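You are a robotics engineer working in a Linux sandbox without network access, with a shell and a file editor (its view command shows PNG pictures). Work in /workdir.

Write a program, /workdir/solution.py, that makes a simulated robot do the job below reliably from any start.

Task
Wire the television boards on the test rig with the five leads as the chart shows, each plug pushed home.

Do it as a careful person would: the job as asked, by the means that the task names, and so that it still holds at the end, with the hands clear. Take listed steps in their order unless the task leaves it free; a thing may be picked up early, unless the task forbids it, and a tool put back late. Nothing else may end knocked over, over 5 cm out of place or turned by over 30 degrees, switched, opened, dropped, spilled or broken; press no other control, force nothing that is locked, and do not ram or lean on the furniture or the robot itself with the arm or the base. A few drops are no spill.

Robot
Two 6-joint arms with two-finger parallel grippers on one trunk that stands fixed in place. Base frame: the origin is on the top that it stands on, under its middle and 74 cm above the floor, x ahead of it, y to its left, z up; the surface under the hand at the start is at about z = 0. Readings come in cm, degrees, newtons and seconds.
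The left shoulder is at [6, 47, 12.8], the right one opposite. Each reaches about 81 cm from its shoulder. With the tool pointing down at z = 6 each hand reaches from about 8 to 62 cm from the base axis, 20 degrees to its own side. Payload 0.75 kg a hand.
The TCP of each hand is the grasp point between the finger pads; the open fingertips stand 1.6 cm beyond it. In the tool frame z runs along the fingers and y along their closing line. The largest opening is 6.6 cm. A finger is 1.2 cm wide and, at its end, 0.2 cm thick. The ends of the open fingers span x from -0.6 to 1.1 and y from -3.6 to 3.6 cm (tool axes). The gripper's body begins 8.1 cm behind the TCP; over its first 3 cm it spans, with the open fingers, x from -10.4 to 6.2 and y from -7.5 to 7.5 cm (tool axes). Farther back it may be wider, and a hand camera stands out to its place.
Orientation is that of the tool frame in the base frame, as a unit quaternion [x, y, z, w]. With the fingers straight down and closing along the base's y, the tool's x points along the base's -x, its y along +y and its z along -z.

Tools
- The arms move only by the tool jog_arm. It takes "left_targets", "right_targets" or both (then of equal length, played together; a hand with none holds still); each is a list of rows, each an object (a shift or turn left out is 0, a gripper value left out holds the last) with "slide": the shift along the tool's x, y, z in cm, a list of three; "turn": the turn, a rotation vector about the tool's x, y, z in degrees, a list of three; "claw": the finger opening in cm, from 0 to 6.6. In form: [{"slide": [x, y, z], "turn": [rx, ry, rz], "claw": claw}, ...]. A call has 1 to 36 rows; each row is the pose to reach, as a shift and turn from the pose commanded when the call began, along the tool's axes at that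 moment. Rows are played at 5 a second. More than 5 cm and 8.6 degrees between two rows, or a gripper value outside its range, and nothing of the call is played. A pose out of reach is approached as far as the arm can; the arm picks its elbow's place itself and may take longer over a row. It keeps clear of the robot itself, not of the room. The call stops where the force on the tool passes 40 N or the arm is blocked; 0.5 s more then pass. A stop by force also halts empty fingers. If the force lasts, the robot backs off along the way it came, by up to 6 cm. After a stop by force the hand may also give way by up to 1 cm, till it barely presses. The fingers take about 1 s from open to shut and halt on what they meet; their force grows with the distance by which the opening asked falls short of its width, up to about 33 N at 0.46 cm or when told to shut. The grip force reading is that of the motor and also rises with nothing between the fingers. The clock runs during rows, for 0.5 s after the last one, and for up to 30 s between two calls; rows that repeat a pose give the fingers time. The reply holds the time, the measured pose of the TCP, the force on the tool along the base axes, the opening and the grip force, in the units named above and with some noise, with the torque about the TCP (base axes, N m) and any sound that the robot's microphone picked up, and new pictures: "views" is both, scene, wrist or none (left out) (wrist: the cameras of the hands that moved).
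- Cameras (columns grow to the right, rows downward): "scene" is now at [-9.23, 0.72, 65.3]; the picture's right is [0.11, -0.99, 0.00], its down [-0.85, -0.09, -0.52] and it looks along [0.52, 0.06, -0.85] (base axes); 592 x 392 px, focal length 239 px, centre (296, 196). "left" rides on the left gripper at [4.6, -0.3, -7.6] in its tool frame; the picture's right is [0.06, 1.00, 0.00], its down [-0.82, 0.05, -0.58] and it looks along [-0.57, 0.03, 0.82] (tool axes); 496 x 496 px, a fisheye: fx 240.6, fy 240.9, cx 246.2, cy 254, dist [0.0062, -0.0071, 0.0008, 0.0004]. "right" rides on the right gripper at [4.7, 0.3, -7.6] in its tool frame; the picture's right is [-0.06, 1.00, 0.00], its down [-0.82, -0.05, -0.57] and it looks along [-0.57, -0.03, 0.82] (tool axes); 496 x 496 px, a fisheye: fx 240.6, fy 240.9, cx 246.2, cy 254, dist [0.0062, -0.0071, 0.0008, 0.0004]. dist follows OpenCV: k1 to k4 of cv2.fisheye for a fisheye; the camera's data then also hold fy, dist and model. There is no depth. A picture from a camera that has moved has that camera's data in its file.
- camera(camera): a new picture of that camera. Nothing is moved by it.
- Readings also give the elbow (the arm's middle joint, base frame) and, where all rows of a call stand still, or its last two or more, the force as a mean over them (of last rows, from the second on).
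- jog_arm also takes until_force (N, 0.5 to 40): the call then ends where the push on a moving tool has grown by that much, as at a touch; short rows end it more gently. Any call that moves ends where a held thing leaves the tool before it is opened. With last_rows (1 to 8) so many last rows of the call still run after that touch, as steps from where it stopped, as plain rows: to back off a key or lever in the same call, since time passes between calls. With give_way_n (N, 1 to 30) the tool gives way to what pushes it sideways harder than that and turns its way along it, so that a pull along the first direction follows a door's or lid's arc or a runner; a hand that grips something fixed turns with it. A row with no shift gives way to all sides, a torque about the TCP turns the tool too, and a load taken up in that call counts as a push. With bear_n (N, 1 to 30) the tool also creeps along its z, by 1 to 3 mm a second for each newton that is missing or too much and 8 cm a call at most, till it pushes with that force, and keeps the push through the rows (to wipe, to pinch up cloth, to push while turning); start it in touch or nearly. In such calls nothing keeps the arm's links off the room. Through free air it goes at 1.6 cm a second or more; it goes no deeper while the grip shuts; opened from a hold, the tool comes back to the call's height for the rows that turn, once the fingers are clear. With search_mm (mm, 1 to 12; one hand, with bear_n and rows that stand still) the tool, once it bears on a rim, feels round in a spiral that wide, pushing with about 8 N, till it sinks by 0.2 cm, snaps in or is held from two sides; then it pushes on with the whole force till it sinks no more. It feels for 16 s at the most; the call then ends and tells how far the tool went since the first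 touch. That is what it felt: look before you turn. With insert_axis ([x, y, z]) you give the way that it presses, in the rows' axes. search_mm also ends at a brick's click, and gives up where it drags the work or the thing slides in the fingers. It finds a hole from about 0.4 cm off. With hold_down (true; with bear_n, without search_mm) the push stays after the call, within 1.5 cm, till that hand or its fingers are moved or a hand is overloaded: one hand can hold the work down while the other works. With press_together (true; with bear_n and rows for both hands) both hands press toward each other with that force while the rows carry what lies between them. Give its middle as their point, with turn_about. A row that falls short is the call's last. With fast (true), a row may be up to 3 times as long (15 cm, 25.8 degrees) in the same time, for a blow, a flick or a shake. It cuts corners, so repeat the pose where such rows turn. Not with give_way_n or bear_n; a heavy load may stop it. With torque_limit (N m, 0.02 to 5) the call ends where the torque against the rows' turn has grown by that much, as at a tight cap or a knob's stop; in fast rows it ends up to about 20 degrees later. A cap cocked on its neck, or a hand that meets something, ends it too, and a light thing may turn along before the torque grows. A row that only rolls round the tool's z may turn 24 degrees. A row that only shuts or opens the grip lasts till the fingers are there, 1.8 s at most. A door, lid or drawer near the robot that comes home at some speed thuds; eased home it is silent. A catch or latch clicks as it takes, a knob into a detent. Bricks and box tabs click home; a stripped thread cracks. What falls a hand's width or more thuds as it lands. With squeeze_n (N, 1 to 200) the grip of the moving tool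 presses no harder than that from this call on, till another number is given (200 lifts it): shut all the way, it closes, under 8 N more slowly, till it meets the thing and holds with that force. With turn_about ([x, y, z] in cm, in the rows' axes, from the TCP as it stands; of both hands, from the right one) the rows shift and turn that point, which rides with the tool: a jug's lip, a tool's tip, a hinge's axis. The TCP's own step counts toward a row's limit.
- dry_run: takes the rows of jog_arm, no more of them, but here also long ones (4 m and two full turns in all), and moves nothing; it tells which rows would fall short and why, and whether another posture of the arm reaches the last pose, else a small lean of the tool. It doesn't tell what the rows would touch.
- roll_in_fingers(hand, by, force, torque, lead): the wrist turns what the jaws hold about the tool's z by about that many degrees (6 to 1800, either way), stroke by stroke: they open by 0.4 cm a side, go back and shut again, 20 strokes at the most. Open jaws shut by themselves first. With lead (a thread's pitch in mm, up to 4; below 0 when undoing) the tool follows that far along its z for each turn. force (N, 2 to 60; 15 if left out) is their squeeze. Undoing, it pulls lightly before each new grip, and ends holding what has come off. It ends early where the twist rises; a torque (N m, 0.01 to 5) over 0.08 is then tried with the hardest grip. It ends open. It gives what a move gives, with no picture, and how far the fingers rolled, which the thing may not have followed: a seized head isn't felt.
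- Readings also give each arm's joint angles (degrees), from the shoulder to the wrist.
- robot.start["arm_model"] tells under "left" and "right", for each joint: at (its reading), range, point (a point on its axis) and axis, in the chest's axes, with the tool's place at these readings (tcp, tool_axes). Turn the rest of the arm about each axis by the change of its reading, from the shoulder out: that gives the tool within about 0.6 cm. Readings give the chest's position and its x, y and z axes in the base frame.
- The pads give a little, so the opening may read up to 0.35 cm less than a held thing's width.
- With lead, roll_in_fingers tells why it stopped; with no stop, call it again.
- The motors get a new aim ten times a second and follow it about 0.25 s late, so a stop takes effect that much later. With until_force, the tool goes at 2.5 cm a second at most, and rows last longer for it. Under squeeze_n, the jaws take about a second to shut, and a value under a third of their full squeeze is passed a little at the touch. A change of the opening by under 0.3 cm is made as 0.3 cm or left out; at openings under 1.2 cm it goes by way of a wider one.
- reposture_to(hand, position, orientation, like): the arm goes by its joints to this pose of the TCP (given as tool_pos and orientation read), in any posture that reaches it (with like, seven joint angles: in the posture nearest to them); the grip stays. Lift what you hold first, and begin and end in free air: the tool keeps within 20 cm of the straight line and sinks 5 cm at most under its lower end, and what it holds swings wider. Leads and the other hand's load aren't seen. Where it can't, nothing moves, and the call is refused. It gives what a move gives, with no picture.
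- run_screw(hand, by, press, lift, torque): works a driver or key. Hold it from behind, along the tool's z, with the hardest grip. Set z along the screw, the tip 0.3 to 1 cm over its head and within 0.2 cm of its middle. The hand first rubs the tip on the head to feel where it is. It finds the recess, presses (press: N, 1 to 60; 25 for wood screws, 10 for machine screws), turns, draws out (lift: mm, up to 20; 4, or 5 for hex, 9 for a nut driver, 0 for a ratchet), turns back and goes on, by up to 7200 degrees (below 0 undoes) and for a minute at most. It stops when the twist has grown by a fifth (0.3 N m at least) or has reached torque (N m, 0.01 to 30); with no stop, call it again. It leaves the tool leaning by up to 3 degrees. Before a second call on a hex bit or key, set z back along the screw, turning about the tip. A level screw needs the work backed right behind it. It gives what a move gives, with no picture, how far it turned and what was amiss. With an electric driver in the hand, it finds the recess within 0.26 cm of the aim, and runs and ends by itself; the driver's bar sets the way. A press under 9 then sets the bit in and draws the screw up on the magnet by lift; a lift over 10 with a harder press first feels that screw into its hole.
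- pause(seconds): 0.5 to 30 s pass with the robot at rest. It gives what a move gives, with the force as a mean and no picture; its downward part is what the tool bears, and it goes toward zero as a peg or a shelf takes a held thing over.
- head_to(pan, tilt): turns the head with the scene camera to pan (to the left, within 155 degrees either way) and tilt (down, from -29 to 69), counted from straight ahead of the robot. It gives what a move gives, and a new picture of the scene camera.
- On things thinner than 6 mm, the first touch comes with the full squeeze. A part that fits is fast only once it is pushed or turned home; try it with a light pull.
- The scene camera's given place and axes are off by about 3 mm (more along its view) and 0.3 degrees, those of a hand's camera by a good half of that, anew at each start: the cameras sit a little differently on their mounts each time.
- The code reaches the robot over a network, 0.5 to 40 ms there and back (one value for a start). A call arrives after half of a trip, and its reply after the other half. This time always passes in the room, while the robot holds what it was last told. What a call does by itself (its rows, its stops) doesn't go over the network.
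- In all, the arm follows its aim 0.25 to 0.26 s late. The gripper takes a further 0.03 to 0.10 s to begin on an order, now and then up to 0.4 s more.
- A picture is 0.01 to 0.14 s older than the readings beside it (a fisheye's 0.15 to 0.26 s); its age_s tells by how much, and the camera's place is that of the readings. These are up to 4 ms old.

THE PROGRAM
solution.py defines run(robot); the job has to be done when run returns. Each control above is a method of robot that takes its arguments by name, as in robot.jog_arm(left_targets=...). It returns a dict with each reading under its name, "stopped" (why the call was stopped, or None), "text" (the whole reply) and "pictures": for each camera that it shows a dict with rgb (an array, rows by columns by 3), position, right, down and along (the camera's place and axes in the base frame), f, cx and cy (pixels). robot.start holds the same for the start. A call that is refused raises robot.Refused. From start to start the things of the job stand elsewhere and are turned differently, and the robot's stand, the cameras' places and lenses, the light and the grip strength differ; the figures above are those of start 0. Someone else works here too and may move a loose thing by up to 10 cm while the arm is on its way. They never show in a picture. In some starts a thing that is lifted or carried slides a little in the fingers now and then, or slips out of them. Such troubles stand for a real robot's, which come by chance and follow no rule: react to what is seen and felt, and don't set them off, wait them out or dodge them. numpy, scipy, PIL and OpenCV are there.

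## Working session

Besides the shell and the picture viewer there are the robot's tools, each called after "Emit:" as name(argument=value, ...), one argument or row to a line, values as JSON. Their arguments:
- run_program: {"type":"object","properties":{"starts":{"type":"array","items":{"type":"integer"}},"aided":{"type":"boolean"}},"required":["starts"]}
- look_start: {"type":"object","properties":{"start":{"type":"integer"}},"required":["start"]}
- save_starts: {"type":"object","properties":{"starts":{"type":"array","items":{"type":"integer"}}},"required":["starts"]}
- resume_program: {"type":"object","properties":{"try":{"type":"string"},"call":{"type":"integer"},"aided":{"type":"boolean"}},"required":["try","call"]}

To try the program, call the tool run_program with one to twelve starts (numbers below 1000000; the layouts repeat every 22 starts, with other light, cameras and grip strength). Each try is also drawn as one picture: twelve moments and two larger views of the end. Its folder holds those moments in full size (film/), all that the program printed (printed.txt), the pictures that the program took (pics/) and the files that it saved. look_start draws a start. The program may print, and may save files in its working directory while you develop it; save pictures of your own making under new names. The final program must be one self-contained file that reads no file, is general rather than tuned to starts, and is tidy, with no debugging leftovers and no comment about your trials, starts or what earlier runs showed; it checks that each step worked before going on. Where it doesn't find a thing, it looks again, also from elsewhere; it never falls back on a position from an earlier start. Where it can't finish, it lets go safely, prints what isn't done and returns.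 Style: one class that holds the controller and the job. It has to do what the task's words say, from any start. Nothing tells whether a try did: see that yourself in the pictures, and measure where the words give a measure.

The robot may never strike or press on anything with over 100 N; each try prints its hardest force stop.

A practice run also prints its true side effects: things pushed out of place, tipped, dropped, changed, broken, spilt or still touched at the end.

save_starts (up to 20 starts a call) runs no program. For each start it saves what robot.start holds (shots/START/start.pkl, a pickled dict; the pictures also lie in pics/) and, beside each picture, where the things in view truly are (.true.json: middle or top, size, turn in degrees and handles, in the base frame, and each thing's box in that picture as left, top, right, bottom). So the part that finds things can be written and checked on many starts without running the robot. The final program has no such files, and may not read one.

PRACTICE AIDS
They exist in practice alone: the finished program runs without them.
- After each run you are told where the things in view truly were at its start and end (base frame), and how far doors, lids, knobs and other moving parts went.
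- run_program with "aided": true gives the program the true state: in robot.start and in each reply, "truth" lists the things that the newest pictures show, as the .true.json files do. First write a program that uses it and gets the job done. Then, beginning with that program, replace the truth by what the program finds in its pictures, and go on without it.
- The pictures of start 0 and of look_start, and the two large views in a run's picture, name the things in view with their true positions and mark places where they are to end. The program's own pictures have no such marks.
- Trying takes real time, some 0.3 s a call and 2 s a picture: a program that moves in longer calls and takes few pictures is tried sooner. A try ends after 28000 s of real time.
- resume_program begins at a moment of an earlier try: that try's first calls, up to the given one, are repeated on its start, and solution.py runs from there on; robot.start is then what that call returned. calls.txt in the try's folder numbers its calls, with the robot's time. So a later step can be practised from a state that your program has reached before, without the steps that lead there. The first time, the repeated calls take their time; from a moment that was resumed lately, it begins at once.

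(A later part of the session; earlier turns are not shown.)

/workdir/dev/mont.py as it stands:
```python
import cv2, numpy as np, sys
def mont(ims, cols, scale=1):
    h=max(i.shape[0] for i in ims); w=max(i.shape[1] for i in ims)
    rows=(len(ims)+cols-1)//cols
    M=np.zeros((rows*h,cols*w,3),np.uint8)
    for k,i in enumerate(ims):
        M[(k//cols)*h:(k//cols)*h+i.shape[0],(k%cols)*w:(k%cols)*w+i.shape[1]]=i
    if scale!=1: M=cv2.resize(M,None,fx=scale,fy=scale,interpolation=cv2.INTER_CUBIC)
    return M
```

Emit:
run_program(
  starts=[42783,45799,48814,51829,58109,61216],
)

```text
start 42783: the program ran to its end; ended at 552 s after 415 calls; force stops 0; side effects: none; picture: runs/030_start42783/film.png
truly, at the start (base frame, cm): red lead middle [20.4, 31.1, 0.3]; red plug middle [29.0, 29.3, 0.5], turned -123.0 degrees; red plug middle [25.4, 23.9, 0.5], turned -123.0 degrees; black lead middle [25.2, 18.3, 0.3]; black plug middle [33.5, 21.4, 0.5], turned -91.0 degrees; black plug middle [33.5, 14.9, 0.5], turned -91.0 degrees; blue lead middle [20.7, -16.9, 0.3]; blue plug middle [28.9, -13.5, 0.5], turned -89.0 degrees; blue plug middle [29.0, -20.0, 0.5], turned -89.0 degrees; yellow lead middle [17.7, -28.1, 0.3]; yellow plug middle [28.3, -26.5, 0.5], turned -114.0 degrees; yellow plug middle [23.7, -37.0, 0.5], turned -114.0 degrees; green lead middle [20.0, 0.2, 0.2]; green plug middle [29.1, 9.9, 0.5], turned -86.0 degrees; green plug middle [30.5, -8.0, 0.5], turned -86.0 degrees; wiring chart middle [59.4, -1.8, 11.5], turned -91.0 degrees
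truly, at the end (base frame, cm): red lead middle [27.8, 19.9, 3.3]; red plug middle [35.9, 24.0, 4.0], turned -90.0 degrees; red plug middle [36.0, 15.7, 4.0], turned -90.0 degrees; black lead middle [27.8, 6.2, 3.0]; black plug middle [35.9, 9.8, 4.0], turned -90.0 degrees; black plug middle [36.0, 2.5, 4.0], turned -90.0 degrees; blue lead middle [27.8, -16.3, 2.7]; blue plug middle [35.9, -13.1, 4.0], turned -90.0 degrees; blue plug middle [35.9, -19.5, 4.0], turned -90.0 degrees; yellow lead middle [27.5, -16.8, 2.9]; yellow plug middle [35.9, -7.9, 4.0], turned -90.0 degrees; yellow plug middle [35.9, -25.6, 4.0], turned -90.0 degrees; green lead middle [28.0, -17.1, 3.3]; green plug middle [35.9, -2.7, 4.0], turned -90.0 degrees; green plug middle [35.9, -31.4, 4.0], turned -91.0 degrees
All five leads are plugged home.

start 45799: the program ran to its end; ended at 668 s after 503 calls; force stops 0; side effects: none; picture: runs/030_start45799/film.png
truly, at the start (base frame, cm): red lead middle [12.3, 14.6, 0.4]; red plug middle [20.6, 19.2, 0.5], turned -80.0 degrees; red plug middle [20.3, 10.5, 0.5], turned -94.0 degrees; black lead middle [20.1, 11.9, 0.3]; black plug middle [28.7, 13.9, 0.5], turned -98.0 degrees; black plug middle [27.8, 7.5, 0.5], turned -98.0 degrees; blue lead middle [21.8, -21.2, 0.3]; blue plug middle [30.4, -19.0, 0.5], turned -96.0 degrees; blue plug middle [29.6, -25.4, 0.5], turned -97.0 degrees; yellow lead middle [12.0, -25.0, 0.3]; yellow plug middle [22.1, -21.8, 0.5], turned -106.0 degrees; yellow plug middle [19.3, -33.1, 0.5], turned -106.0 degrees; green lead middle [19.2, -8.2, 0.2]; green plug middle [24.9, 2.8, 0.5], turned -72.0 degrees; green plug middle [32.4, -13.3, 0.5], turned -76.0 degrees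; wiring chart middle [60.4, -6.6, 11.5], turned -93.0 degrees
truly, at the end (base frame, cm): red lead middle [27.9, 14.9, 2.8]; red plug middle [36.0, 19.0, 4.0], turned -90.0 degrees; red plug middle [35.9, 10.7, 3.9], turned -90.0 degrees; black lead middle [27.8, 1.2, 3.3]; black plug middle [35.9, 4.8, 4.0], turned -90.0 degrees; black plug middle [35.9, -2.5, 4.0], turned -90.0 degrees; blue lead middle [27.8, -21.3, 2.7]; blue plug middle [35.9, -18.1, 4.0], turned -91.0 degrees; blue plug middle [35.9, -24.4, 4.0], turned -90.0 degrees; yellow lead middle [27.6, -21.7, 2.8]; yellow plug middle [35.9, -12.9, 4.0], turned -89.0 degrees; yellow plug middle [35.9, -30.6, 4.0], turned -90.0 degrees; green lead middle [28.1, -22.2, 3.2]; green plug middle [35.9, -7.7, 4.0], turned -90.0 degrees; green plug middle [35.9, -36.4, 4.0], turned -90.0 degrees
All five leads are plugged home.

start 48814: the program ran to its end; ended at 595 s after 440 calls; force stops 0; side effects: none; picture: runs/030_start48814/film.png
truly, at the start (base frame, cm): red lead middle [23.3, 34.9, 0.3]; red plug middle [32.1, 34.1, 0.5], turned -117.0 degrees; red plug middle [29.1, 28.3, 0.5], turned -117.0 degrees; black lead middle [18.4, 16.0, 0.3]; black plug middle [26.2, 20.2, 0.5], turned -83.0 degrees; black plug middle [27.0, 13.8, 0.5], turned -83.0 degrees; blue lead middle [17.4, -17.3, 0.3]; blue plug middle [24.6, -12.1, 0.5], turned -75.0 degrees; blue plug middle [26.2, -18.4, 0.5], turned -75.0 degrees; yellow lead middle [21.3, -33.3, 0.3]; yellow plug middle [31.6, -30.4, 0.5], turned -107.0 degrees; yellow plug middle [28.3, -41.4, 0.5], turned -107.0 degrees; green lead middle [19.5, 2.4, 0.2]; green plug middle [30.2, 10.4, 0.5], turned -95.0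 degrees; green plug middle [28.5, -7.5, 0.5], turned -95.0 degrees; wiring chart middle [59.6, 0.1, 11.5], turned -89.0 degrees
truly, at the end (base frame, cm): red lead middle [27.9, 19.9, 2.7]; red plug middle [35.9, 24.0, 3.9], turned -90.0 degrees; red plug middle [35.9, 15.7, 3.9], turned -90.0 degrees; black lead middle [27.8, 6.2, 3.0]; black plug middle [36.0, 9.8, 4.0], turned -90.0 degrees; black plug middle [36.0, 2.5, 4.0], turned -90.0 degrees; blue lead middle [27.9, -16.3, 2.3]; blue plug middle [35.9, -13.1, 3.9], turned -90.0 degrees; blue plug middle [35.9, -19.4, 3.9], turned -90.0 degrees; yellow lead middle [27.5, -16.7, 2.5]; yellow plug middle [35.9, -8.0, 3.9], turned -90.0 degrees; yellow plug middle [35.9, -25.6, 4.0], turned -93.0 degrees; green lead middle [28.1, -17.1, 2.9]; green plug middle [35.9, -2.7, 4.0], turned -90.0 degrees; green plug middle [35.9, -31.4, 3.9], turned -91.0 degrees
All five leads are plugged home.

start 51829: the program ran to its end; ended at 586 s after 439 calls; force stops 0; side effects: none; picture: runs/030_start51829/film.png
truly, at the start (base frame, cm): red lead middle [31.3, 38.5, 0.3]; red plug middle [39.9, 36.9, 0.5], turned -122.0 degrees; red plug middle [36.5, 31.4, 0.5], turned -122.0 degrees; black lead middle [21.8, 18.9, 0.3]; black plug middle [30.2, 21.9, 0.5], turned -92.0 degrees; black plug middle [30.0, 15.4, 0.5], turned -92.0 degrees; blue lead middle [19.7, -7.6, 0.3]; blue plug middle [26.2, -1.6, 0.5], turned -69.0 degrees; blue plug middle [28.6, -7.7, 0.5], turned -69.0 degrees; yellow lead middle [27.0, -29.4, 0.3]; yellow plug middle [32.9, -20.4, 0.5], turned -66.0 degrees; yellow plug middle [37.6, -30.9, 0.5], turned -66.0 degrees; green lead middle [28.3, 3.8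, 0.3]; green plug middle [38.4, 12.9, 0.5], turned -89.0 degrees; green plug middle [38.6, -5.1, 0.5], turned -89.0 degrees; wiring chart middle [64.2, 0.3, 11.5], turned -90.0 degrees
truly, at the end (base frame, cm): red lead middle [32.8, 24.9, 3.3]; red plug middle [41.0, 29.0, 4.0], turned -90.0 degrees; red plug middle [40.9, 20.7, 4.0], turned -90.0 degrees; black lead middle [32.8, 11.1, 3.2]; black plug middle [40.9, 14.8, 4.0], turned -89.0 degrees; black plug middle [40.9, 7.5, 4.0], turned -90.0 degrees; blue lead middle [32.9, -11.3, 2.3]; blue plug middle [40.9, -8.1, 3.9], turned -90.0 degrees; blue plug middle [40.9, -14.5, 4.0], turned -90.0 degrees; yellow lead middle [32.6, -11.8, 2.5]; yellow plug middle [40.9, -3.0, 4.0], turned -90.0 degrees; yellow plug middle [40.9, -20.6, 3.9], turned -90.0 degrees; green lead middle [32.8, -11.9, 2.8]; green plug middle [41.0, 2.3, 4.0], turned -90.0 degrees; green plug middle [40.9, -26.4, 3.9], turned -91.0 degrees
The green plug did not snap into socket 5.
All five leads are plugged home.

start 58109: the program ran to its end; ended at 865 s after 720 calls; force stops 0; side effects: none; picture: runs/030_start58109/film.png
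truly, at the start (base frame, cm): red lead middle [27.3, 35.8, 0.3]; red plug middle [36.0, 34.2, 0.5], turned -121.0 degrees; red plug middle [32.6, 28.7, 0.5], turned -121.0 degrees; black lead middle [22.7, 18.7, 0.3]; black plug middle [30.5, 22.8, 0.5], turned -84.0 degrees; black plug middle [31.2, 16.3, 0.5], turned -84.0 degrees; blue lead middle [20.5, -13.9, 0.4]; blue plug middle [25.9, -6.9, 0.5], turned -60.0 degrees; blue plug middle [29.4, -12.6, 0.5], turned -60.0 degrees; yellow lead middle [17.2, -28.1, 0.3]; yellow plug middle [22.6, -18.8, 0.5], turned -63.0 degrees; yellow plug middle [27.8, -29.0, 0.5], turned -63.0 degrees; green lead middle [20.0, -1.2, 0.2]; green plug middle [26.0, 10.8, 0.5], turned -69.0 degrees; green plug middle [32.5, -6.0, 0.5], turned -69.0 degrees; wiring chart middle [59.9, -16.4, 11.5], turned -92.0 degrees
truly, at the end (base frame, cm): red lead middle [27.9, 19.9, 2.7]; red plug middle [35.9, 24.0, 3.9], turned -90.0 degrees; red plug middle [35.9, 15.7, 3.9], turned -90.0 degrees; black lead middle [27.8, 6.2, 3.2]; black plug middle [35.9, 9.8, 4.0], turned -90.0 degrees; black plug middle [36.0, 2.5, 4.0], turned -90.0 degrees; blue lead middle [27.8, -16.3, 2.8]; blue plug middle [35.9, -13.1, 4.0], turned -90.0 degrees; blue plug middle [35.9, -19.4, 4.0], turned -90.0 degrees; yellow lead middle [27.5, -16.8, 3.0]; yellow plug middle [35.9, -7.9, 4.0], turned -90.0 degrees; yellow plug middle [35.9, -25.6, 4.0], turned -91.0 degrees; green lead middle [27.3, -10.0, 1.9]; green plug middle [35.9, -2.7, 3.9], turned -90.0 degrees; green plug middle [36.3, -11.3, 5.2], turned -50.0 degrees; wiring chart middle [59.9, -16.4, 11.5], turned -92.0 degrees
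Not done: green plug in socket 10

start 61216: the program ran to its end; ended at 689 s after 502 calls; force stops 0; side effects: none; picture: runs/030_start61216/film.png
truly, at the start (base frame, cm): red lead middle [10.7, 23.7, 0.3]; red plug middle [17.6, 29.1, 0.5], turned -73.0 degrees; red plug middle [19.5, 22.9, 0.5], turned -73.0 degrees; black lead middle [17.2, 24.3, 0.4]; black plug middle [25.6, 27.6, 0.5], turned -95.0 degrees; black plug middle [25.0, 21.1, 0.5], turned -95.0 degrees; blue lead middle [19.2, -15.1, 0.3]; blue plug middle [27.2, -12.2, 0.5], turned -92.0 degrees; blue plug middle [27.7, -18.2, 0.5], turned -91.0 degrees; yellow lead middle [14.5, -26.0, 0.3]; yellow plug middle [24.7, -22.9, 0.5], turned -106.0 degrees; yellow plug middle [21.7, -34.0, 0.5], turned -106.0 degrees; green lead middle [13.8, -1.5, 0.2]; green plug middle [18.5, 10.8, 0.5], turned -63.0 degrees; green plug middle [26.5, -4.7, 0.5], turned -62.0 degrees; wiring chart middle [55.3, 5.3, 11.5], turned -92.0 degrees
truly, at the end (base frame, cm): red lead middle [22.9, 24.9, 3.0]; red plug middle [31.0, 29.0, 4.0], turned -90.0 degrees; red plug middle [30.9, 20.7, 4.0], turned -90.0 degrees; black lead middle [22.9, 10.4, 3.2]; black plug middle [30.9, 14.8, 4.0], turned -90.0 degrees; black plug middle [30.9, 7.5, 4.0], turned -90.0 degrees; blue lead middle [22.8, -11.1, 2.8]; blue plug middle [30.9, -8.1, 4.0], turned -90.0 degrees; blue plug middle [30.9, -14.4, 4.0], turned -90.0 degrees; yellow lead middle [22.6, -11.8, 2.4]; yellow plug middle [30.9, -2.9, 3.9], turned -90.0 degrees; yellow plug middle [30.9, -20.6, 4.0], turned -90.0 degrees; green lead middle [23.0, -12.1, 3.2]; green plug middle [30.9, 2.3, 4.0], turned -90.0 degrees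; green plug middle [30.9, -26.4, 4.0], turned -91.0 degrees
All five leads are plugged home.
```

View /workdir/runs/029_start55000/film.png

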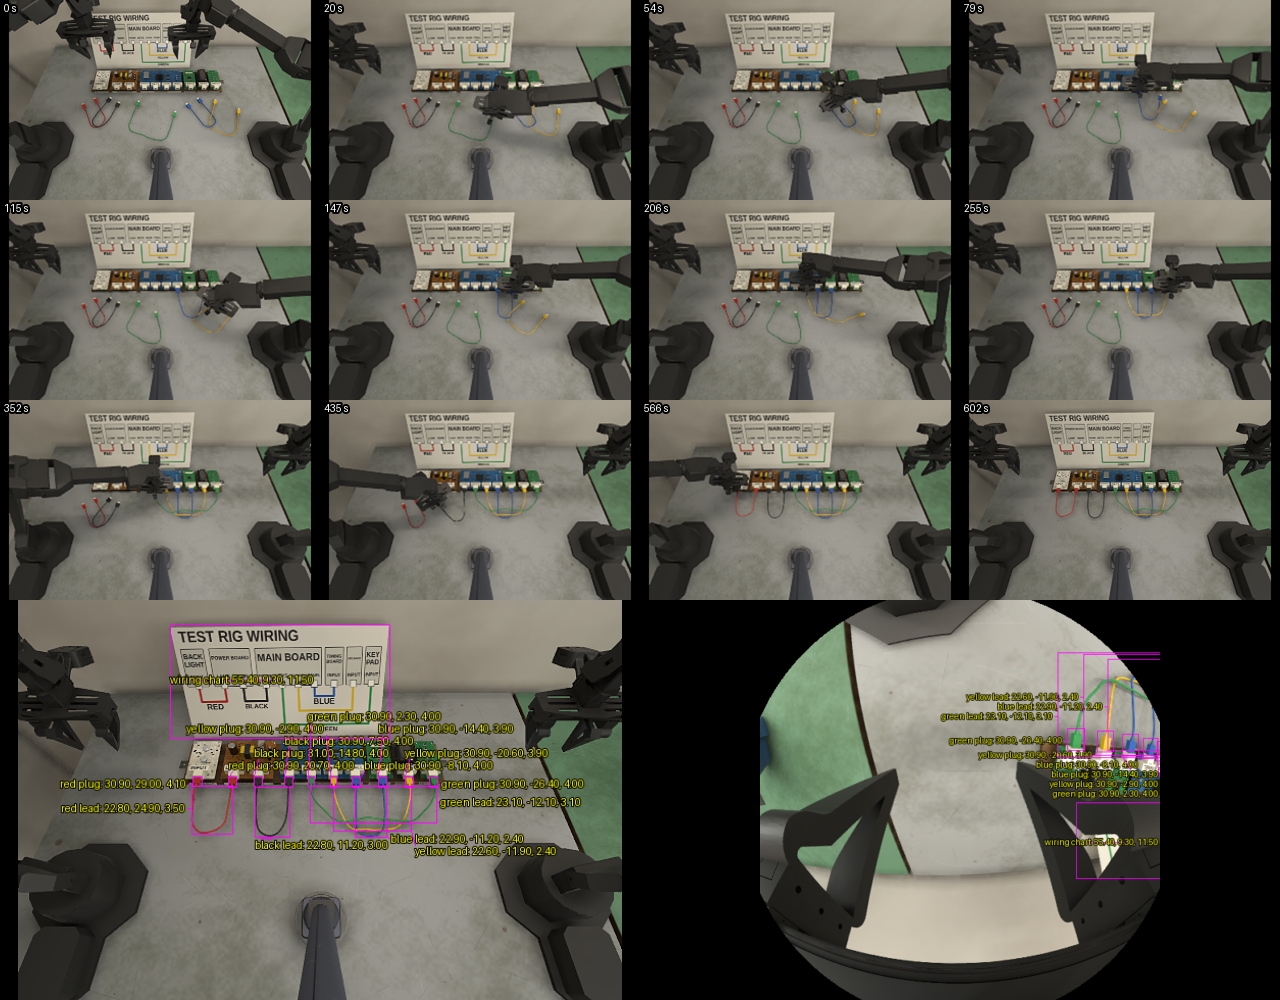

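View /workdir/runs/030_start58109/film.png

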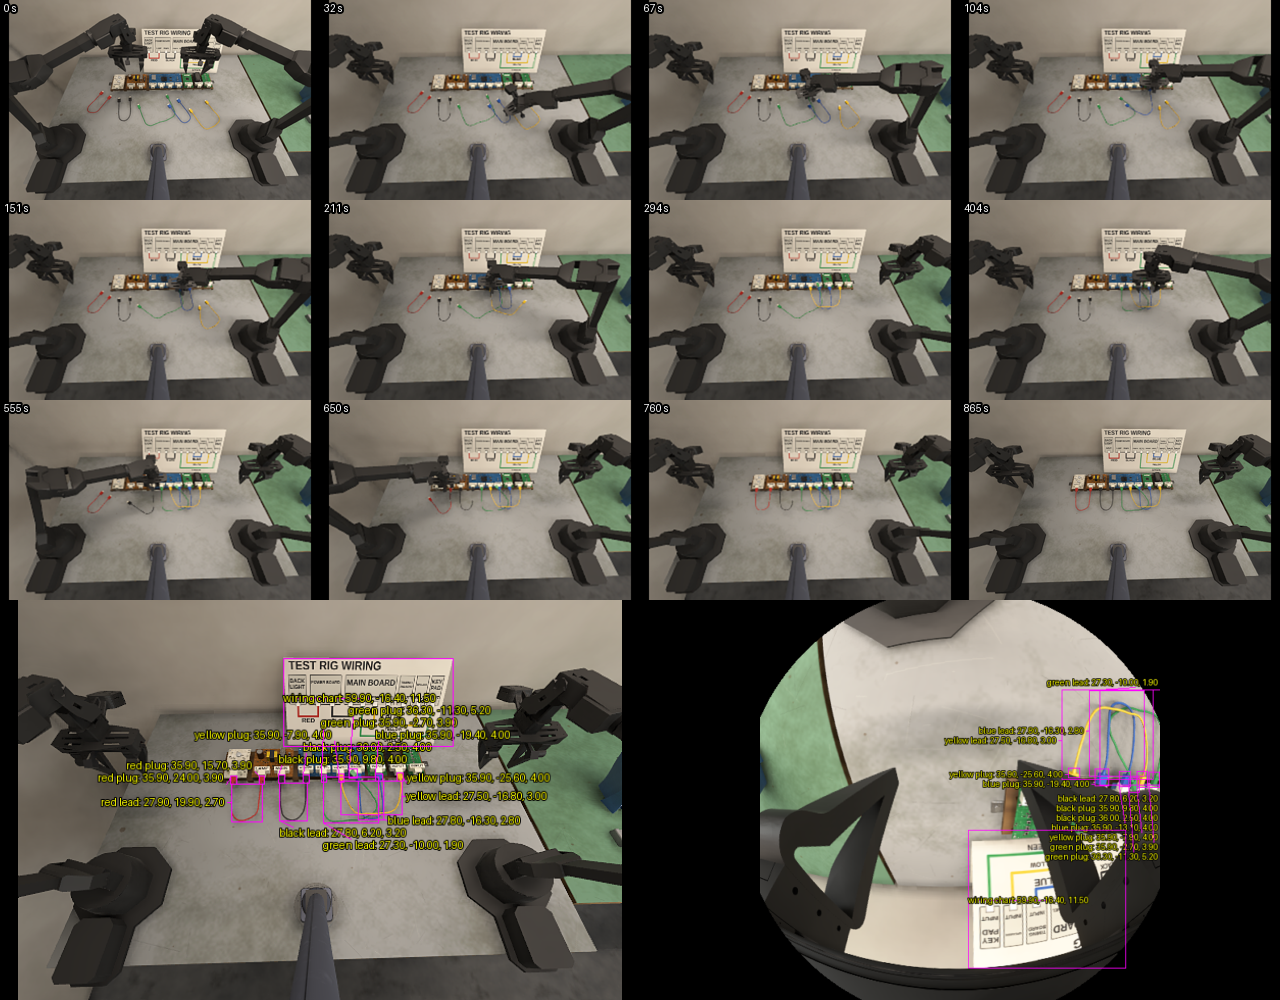

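```bash
cd /workdir && cat runs/030_start58109/printed.txt; ls runs/030_start58109; ls runs/030_start58109/pics | wc -l; cat dev/seq.py; cat dev/pics.py; sed -n 150,300p runs/030_start58109/calls.txt | cut -c1-150
```

```text
Not done: green plug in socket 10
calls.txt
film
film.png
pics
printed.txt
solution.py
344
import sys,glob,json,numpy as np
d=sys.argv[1]
out=[]
for f in sorted(glob.glob(f'runs/{d}/pics/*.json')):
    j=json.load(open(f)); n=f.split('/')[-1][:-5]
    if 'position' in j: out.append(f"{n[:5]}({j['position'][0]:.0f},{j['position'][1]:.0f},{j['position'][2]:.0f})")
print(' '.join(out))
import sys,glob,cv2,numpy as np
sys.path.insert(0,'dev')
from mont import mont
d=sys.argv[1]; cols=int(sys.argv[2]); c=[int(x) for x in sys.argv[3].split(',')]; sc=float(sys.argv[4]); ims=[]
for k in sys.argv[5:]:
    f=glob.glob(f'runs/{d}/pics/{k}_*.png')[0]
    im=cv2.imread(f)[::-1,::-1][c[1]:c[3],c[0]:c[2]].copy(); im=cv2.resize(im,None,fx=sc,fy=sc,interpolation=cv2.INTER_AREA if sc<1 else cv2.INTER_CUBIC)
    cv2.putText(im,f.split('/')[-1][:-4],(4,14),0,0.45,(0,255,255),1,cv2.LINE_AA); ims.append(im)
cv2.imwrite('dev/v/a.png',mont(ims,cols))
150 197.9 s jog_arm
151 199.4 s jog_arm
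152 201.5 s jog_arm
153 205.5 s jog_arm
154 207.0 s jog_arm
155 207.0 s camera
156 208.9 s jog_arm
157 208.9 s camera
158 210.7 s jog_arm
159 212.0 s jog_arm
160 213.3 s jog_arm
161 214.7 s jog_arm
162 216.0 s jog_arm
163 217.3 s jog_arm
164 218.6 s jog_arm
165 220.1 s jog_arm
166 221.6 s jog_arm
167 223.5 s jog_arm
168 223.5 s camera
169 224.4 s jog_arm
170 225.7 s jog_arm
171 225.7 s dry_run
172 228.2 s jog_arm
173 228.2 s camera
174 228.8 s dry_run
175 232.8 s jog_arm
176 232.8 s camera
177 234.7 s jog_arm
178 236.8 s jog_arm
179 236.8 s camera
180 238.3 s jog_arm
181 240.0 s jog_arm
182 241.4 s jog_arm
183 242.7 s jog_arm
184 244.2 s jog_arm
185 246.3 s jog_arm
186 249.8 s jog_arm
187 251.4 s jog_arm
188 251.4 s camera
189 253.4 s jog_arm
190 253.4 s camera
191 255.2 s jog_arm
192 256.5 s jog_arm
193 257.9 s jog_arm
194 259.2 s jog_arm
195 260.5 s jog_arm
196 261.8 s jog_arm
197 263.1 s jog_arm
198 264.7 s jog_arm
199 266.6 s jog_arm
200 266.6 s camera
201 267.5 s jog_arm
202 269.0 s jog_arm
203 269.0 s dry_run
204 271.1 s jog_arm
205 271.1 s camera
206 271.4 s dry_run
207 273.9 s jog_arm
208 273.9 s camera
209 277.6 s jog_arm
210 277.6 s dry_run
211 281.0 s jog_arm
212 281.0 s camera
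213 285.3 s jog_arm
214 285.3 s dry_run
215 288.3 s jog_arm
216 288.3 s camera
217 288.7 s dry_run
218 290.8 s jog_arm
219 290.8 s camera
220 294.3 s jog_arm
221 294.4 s dry_run
222 297.1 s jog_arm
223 297.1 s camera
224 300.4 s jog_arm
225 300.4 s dry_run
226 302.5 s jog_arm
227 302.5 s camera
228 304.9 s jog_arm
229 304.9 s dry_run
230 307.9 s jog_arm
231 307.9 s camera
232 311.3 s jog_arm
233 311.3 s dry_run
234 313.6 s jog_arm
235 313.6 s camera
236 313.8 s dry_run
237 317.9 s jog_arm
238 319.2 s jog_arm
239 319.2 s camera
240 321.1 s jog_arm
241 323.2 s jog_arm
242 324.5 s jog_arm
243 324.5 s camera
244 326.0 s jog_arm
245 327.7 s jog_arm
246 329.0 s jog_arm
247 330.4 s jog_arm
248 331.9 s jog_arm
249 334.0 s jog_arm
250 337.7 s jog_arm
251 339.2 s jog_arm
252 339.2 s camera
253 341.2 s jog_arm
254 341.2 s camera
255 343.0 s jog_arm
256 344.4 s jog_arm
257 345.7 s jog_arm
258 347.0 s jog_arm
259 348.3 s jog_arm
260 349.6 s jog_arm
261 350.9 s jog_arm
262 352.3 s jog_arm
263 353.8 s jog_arm
264 355.3 s jog_arm
265 357.4 s jog_arm
266 357.4 s camera
267 358.4 s jog_arm
268 359.8 s jog_arm
269 359.8 s dry_run
270 362.7 s jog_arm
271 362.7 s camera
272 362.9 s dry_run
273 364.8 s jog_arm
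274 364.8 s camera
275 365.5 s dry_run
276 367.6 s jog_arm
277 367.6 s camera
278 367.7 s dry_run
279 369.9 s jog_arm
280 369.9 s camera
281 370.0 s dry_run
282 372.5 s jog_arm
283 372.5 s camera
284 372.8 s dry_run
285 376.1 s jog_arm
286 376.1 s camera
287 376.7 s dry_run
288 379.8 s jog_arm
289 379.8 s camera
290 380.0 s dry_run
291 383.1 s jog_arm
292 383.1 s camera
293 384.1 s dry_run
294 386.5 s jog_arm
295 386.5 s camera
296 387.0 s dry_run
297 388.9 s jog_arm
298 388.9 s camera
299 389.6 s dry_run
300 391.9 s jog_arm
```

```bash
cd /workdir && python dev/seq.py 030_start58109 | cut -c1-3000; ls runs/030_start58109/film; grep -n camera runs/030_start58109/calls.txt | head -50 | awk '{printf "%s %s; ", $1, $2}'
```

```text
000_l(29,11,31) 000_r(27,-17,31) 000_s(-9,-0,65) 003_l(25,42,28) 007_r(25,-42,28) 008_s(-9,-0,65) 011_r(28,-13,26) 015_r(26,-24,25) 018_r(15,-22,13) 023_r(16,-22,10) 041_r(26,-13,25) 044_r(25,-6,25) 048_r(24,-9,13) 053_r(25,-9,10) 072_r(26,-13,25) 076_r(21,-16,13) 081_r(22,-15,10) 092_r(26,-19,11) 094_r(28,-19,11) 108_r(28,-19,15) 113_r(26,-9,26) 117_r(20,-11,13) 120_r(21,-11,10) 133_r(26,-13,11) 138_r(27,-13,11) 158_r(27,-13,15) 164_r(26,-17,25) 167_r(16,-23,13) 172_r(17,-23,10) 183_r(26,-8,11) 185_r(28,-8,11) 198_r(28,-8,15) 203_r(26,-27,25) 206_r(23,-21,13) 210_r(23,-22,10) 220_r(26,-26,11) 222_r(28,-26,11) 233_r(28,-26,15) 238_r(26,-21,25) 241_r(25,-1,26) 246_l(30,4,26) 250_r(30,-15,25) 253_r(20,-6,25) 258_l(26,16,26) 262_r(26,-29,25) 266_l(20,12,25) 271_r(20,-25,25) 275_r(20,4,13) 279_r(21,5,10) 289_r(26,-3,11) 291_r(27,-2,11) 304_r(27,-3,15) 309_r(26,-32,25) 313_r(30,-24,25) 316_r(30,-40,25) 319_r(20,-31,25) 322_r(25,-10,25) 325_r(26,-47,25) 328_r(19,-13,25) 331_r(20,-48,25) 335_r(26,-32,25) 338_r(30,-24,25) 341_r(30,-40,25) 344_r(20,-32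,25) 347_r(25,-10,25) 350_r(26,-47,25) 354_r(20,-14,25) 357_r(20,-48,25) 360_r(26,-32,25) 363_r(30,-24,25) 366_r(30,-40,25) 369_r(20,-31,25) 372_r(26,-10,25) 375_r(26,-48,25) 379_r(20,-14,25) 382_r(20,-48,25) 385_r(26,-32,25) 388_r(30,-24,25) 391_r(30,-40,25) 394_r(20,-32,25) 397_r(26,-10,25) 401_r(26,-47,25) 404_r(20,-13,25) 407_r(20,-48,25) 410_r(26,-32,25) 413_r(30,-24,25) 416_r(30,-40,25) 419_r(20,-32,25) 422_r(26,-9,25) 426_r(26,-47,25) 429_r(20,-13,25) 432_r(20,-47,25) 435_r(26,-32,25) 438_r(29,-24,25) 441_r(30,-40,25) 444_r(20,-32,25) 447_r(26,-10,25) 450_r(26,-48,25) 454_r(20,-14,25) 457_r(20,-48,25) 461_l(26,13,25) 465_l(23,16,13) 469_l(24,16,10) 481_l(27,3,11) 483_l(28,3,11) 495_l(28,3,15) 500_l(26,16,25) 503_l(24,10,13) 507_l(25,11,10) 517_l(27,10,11) 519_l(28,10,11) 531_l(28,10,15) 536_l(26,25,25) 539_l(25,33,13) 544_l(26,33,10) 553_l(27,16,11) 555_l(28,16,11) 568_l(28,16,15) 573_l(26,29,26) 576_l(25,23,13) 579_l(26,24,10) 587_l(27,24,11) 589_l(28,24,11) 605_l(28,24,15) 610_l(28,21,16) 615_l(28,7,16) 621_r(27,-6,16) 626_r(28,-22,16) 632_r(26,-32,25) 635_r(30,-24,26) 638_r(30,-39,25) 641_r(20,-31,25) 644_r(26,-10,26) 647_r(26,-48,25) 650_r(20,-13,25) 653_r(20,-48,25) 656_r(26,-32,25) 659_r(30,-24,25) 662_r(30,-39,25) 665_r(20,-32,25) 668_r(26,-10,25) 671_r(26,-47,25) 675_r(20,-14,25) 678_r(20,-48,25) 681_r(26,-32,25) 684_r(30,-24,25) 687_r(30,-40,25) 690_r(20,-32,25) 693_r(26,-10,26) 696_r(26,-47,25) 699_r(20,-13,26) 702_r(20,-48,25) 705_r(26,-32,25) 708_r(30,-23,26) 711_r(30,-40,25) 715_r(20,-32,25) 718_r(25,-9,26) 721_r(26,-48,25) 724_r(20,-14,25) 727_r(20,-48,25) 730_r(26,-32,25) 733_r(29,-24,25) 736_r(30,-40,26) 739_r(20,-32,25) 742_r(25,-10,26) 745_r(26,-47,25) 748_r(20,-14,25) 751_r(20,-48,25) 755_l(28,21,16) 761_l(28,7,16) 767_r(27,-5,16) 772_r(28,-22,16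)
00_0s.png
01_32s.png
02_67s.png
03_104s.png
04_151s.png
05_211s.png
06_294s.png
07_404s.png
08_555s.png
09_650s.png
10_760s.png
11_865s.png
3:3 3.5; 6:6 6.8; 7:7 6.9; 10:10 10.3; 13:13 13.4; 16:16 18.1; 20:20 23.8; 34:34 44.0; 37:37 46.5; 40:40 50.5; 44:44 55.8; 60:60 77.6; 63:63 81.4; 67:67 86.8; 76:76 100.5; 78:78 102.5; 89:89 117.0; 94:94 121.2; 97:97 126.1; 100:100 130.3; 111:111 147.7; 115:115 152.5; 133:133 176.7; 138:138 181.1; 141:141 184.8; 145:145 190.5; 155:155 207.0; 157:157 208.9; 168:168 223.5; 173:173 228.2; 176:176 232.8; 179:179 236.8; 188:188 251.4; 190:190 253.4; 200:200 266.6; 205:205 271.1; 208:208 273.9; 212:212 281.0; 216:216 288.3; 219:219 290.8; 223:223 297.1; 227:227 302.5; 231:231 307.9; 235:235 313.6; 239:239 319.2; 243:243 324.5; 252:252 339.2; 254:254 341.2; 266:266 357.4; 271:271 362.7; 
```

```bash
cd /workdir && python dev/pics.py 030_start58109 4 80,120,420,460 1.0 011 015 018 023 041 044 048 053 072 076 081 092 108 113 117 120
```

```text
(no output)
```

View /workdir/dev/v/a.png

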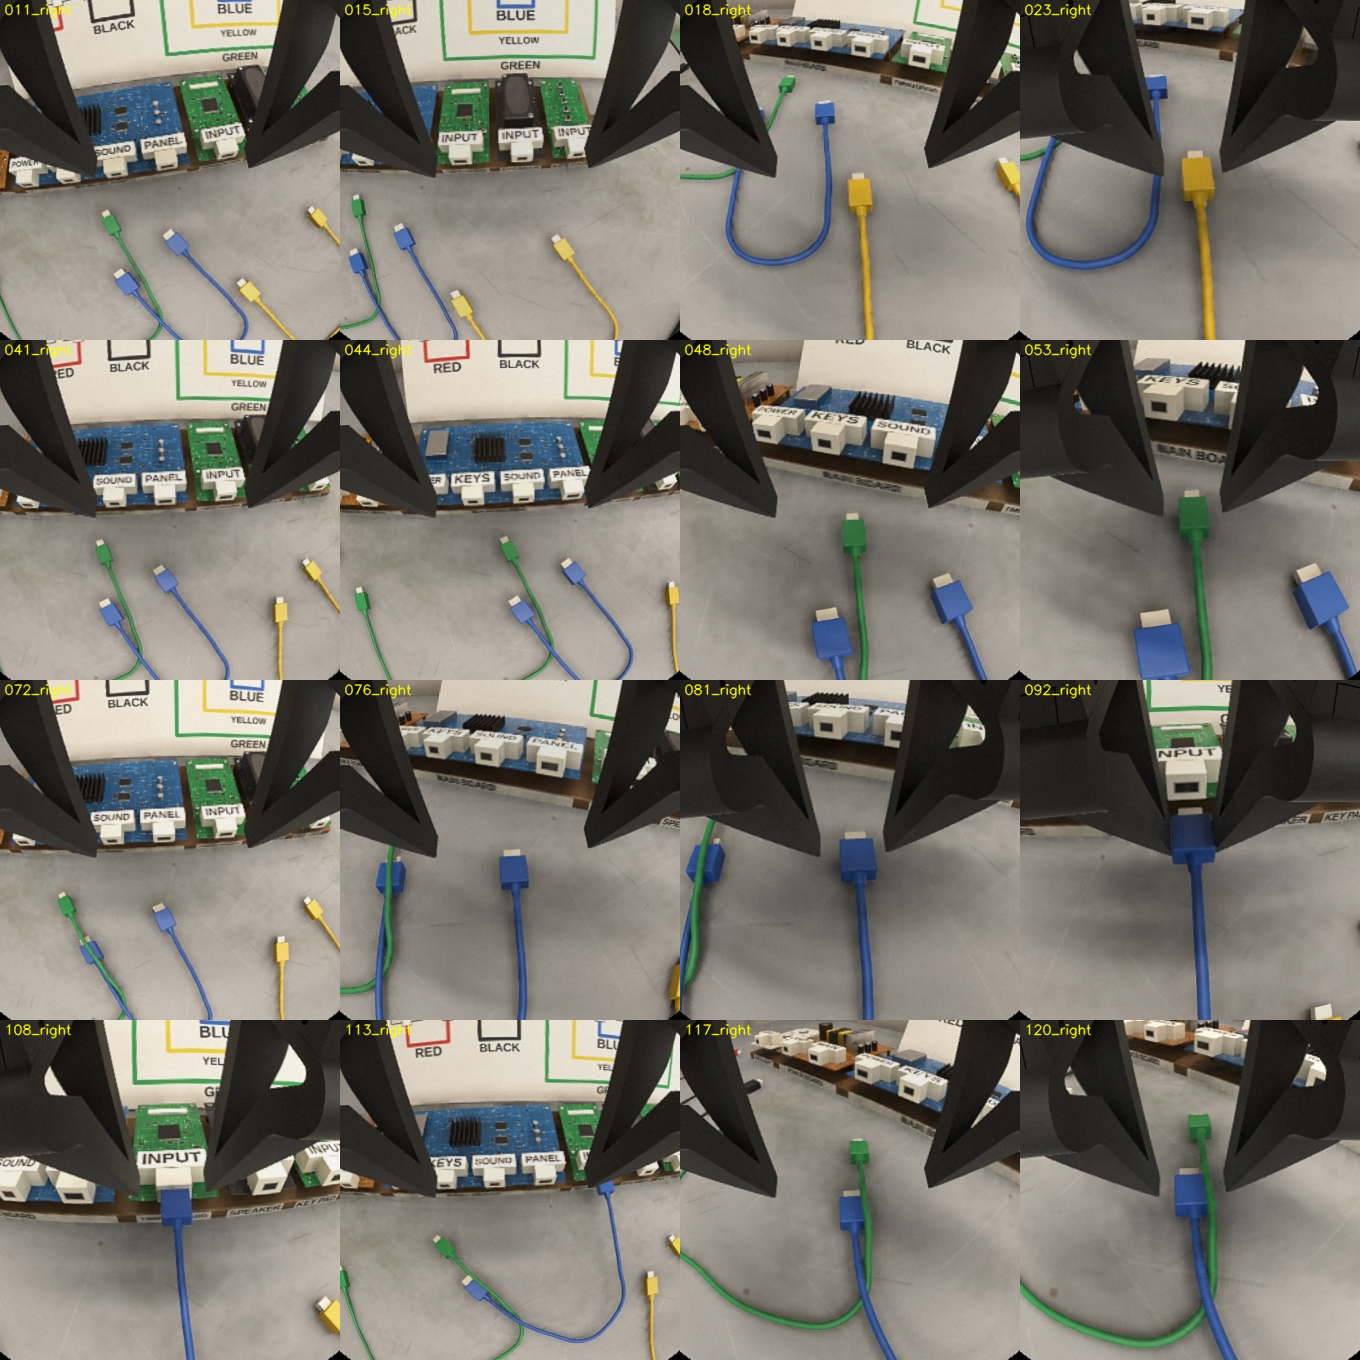

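```bash
cd /workdir && python dev/pics.py 030_start58109 4 80,120,420,460 1.0 133 138 158 164 167 183 185 198 203 238 241 250 253 322 328 621
```

```text
(no output)
```

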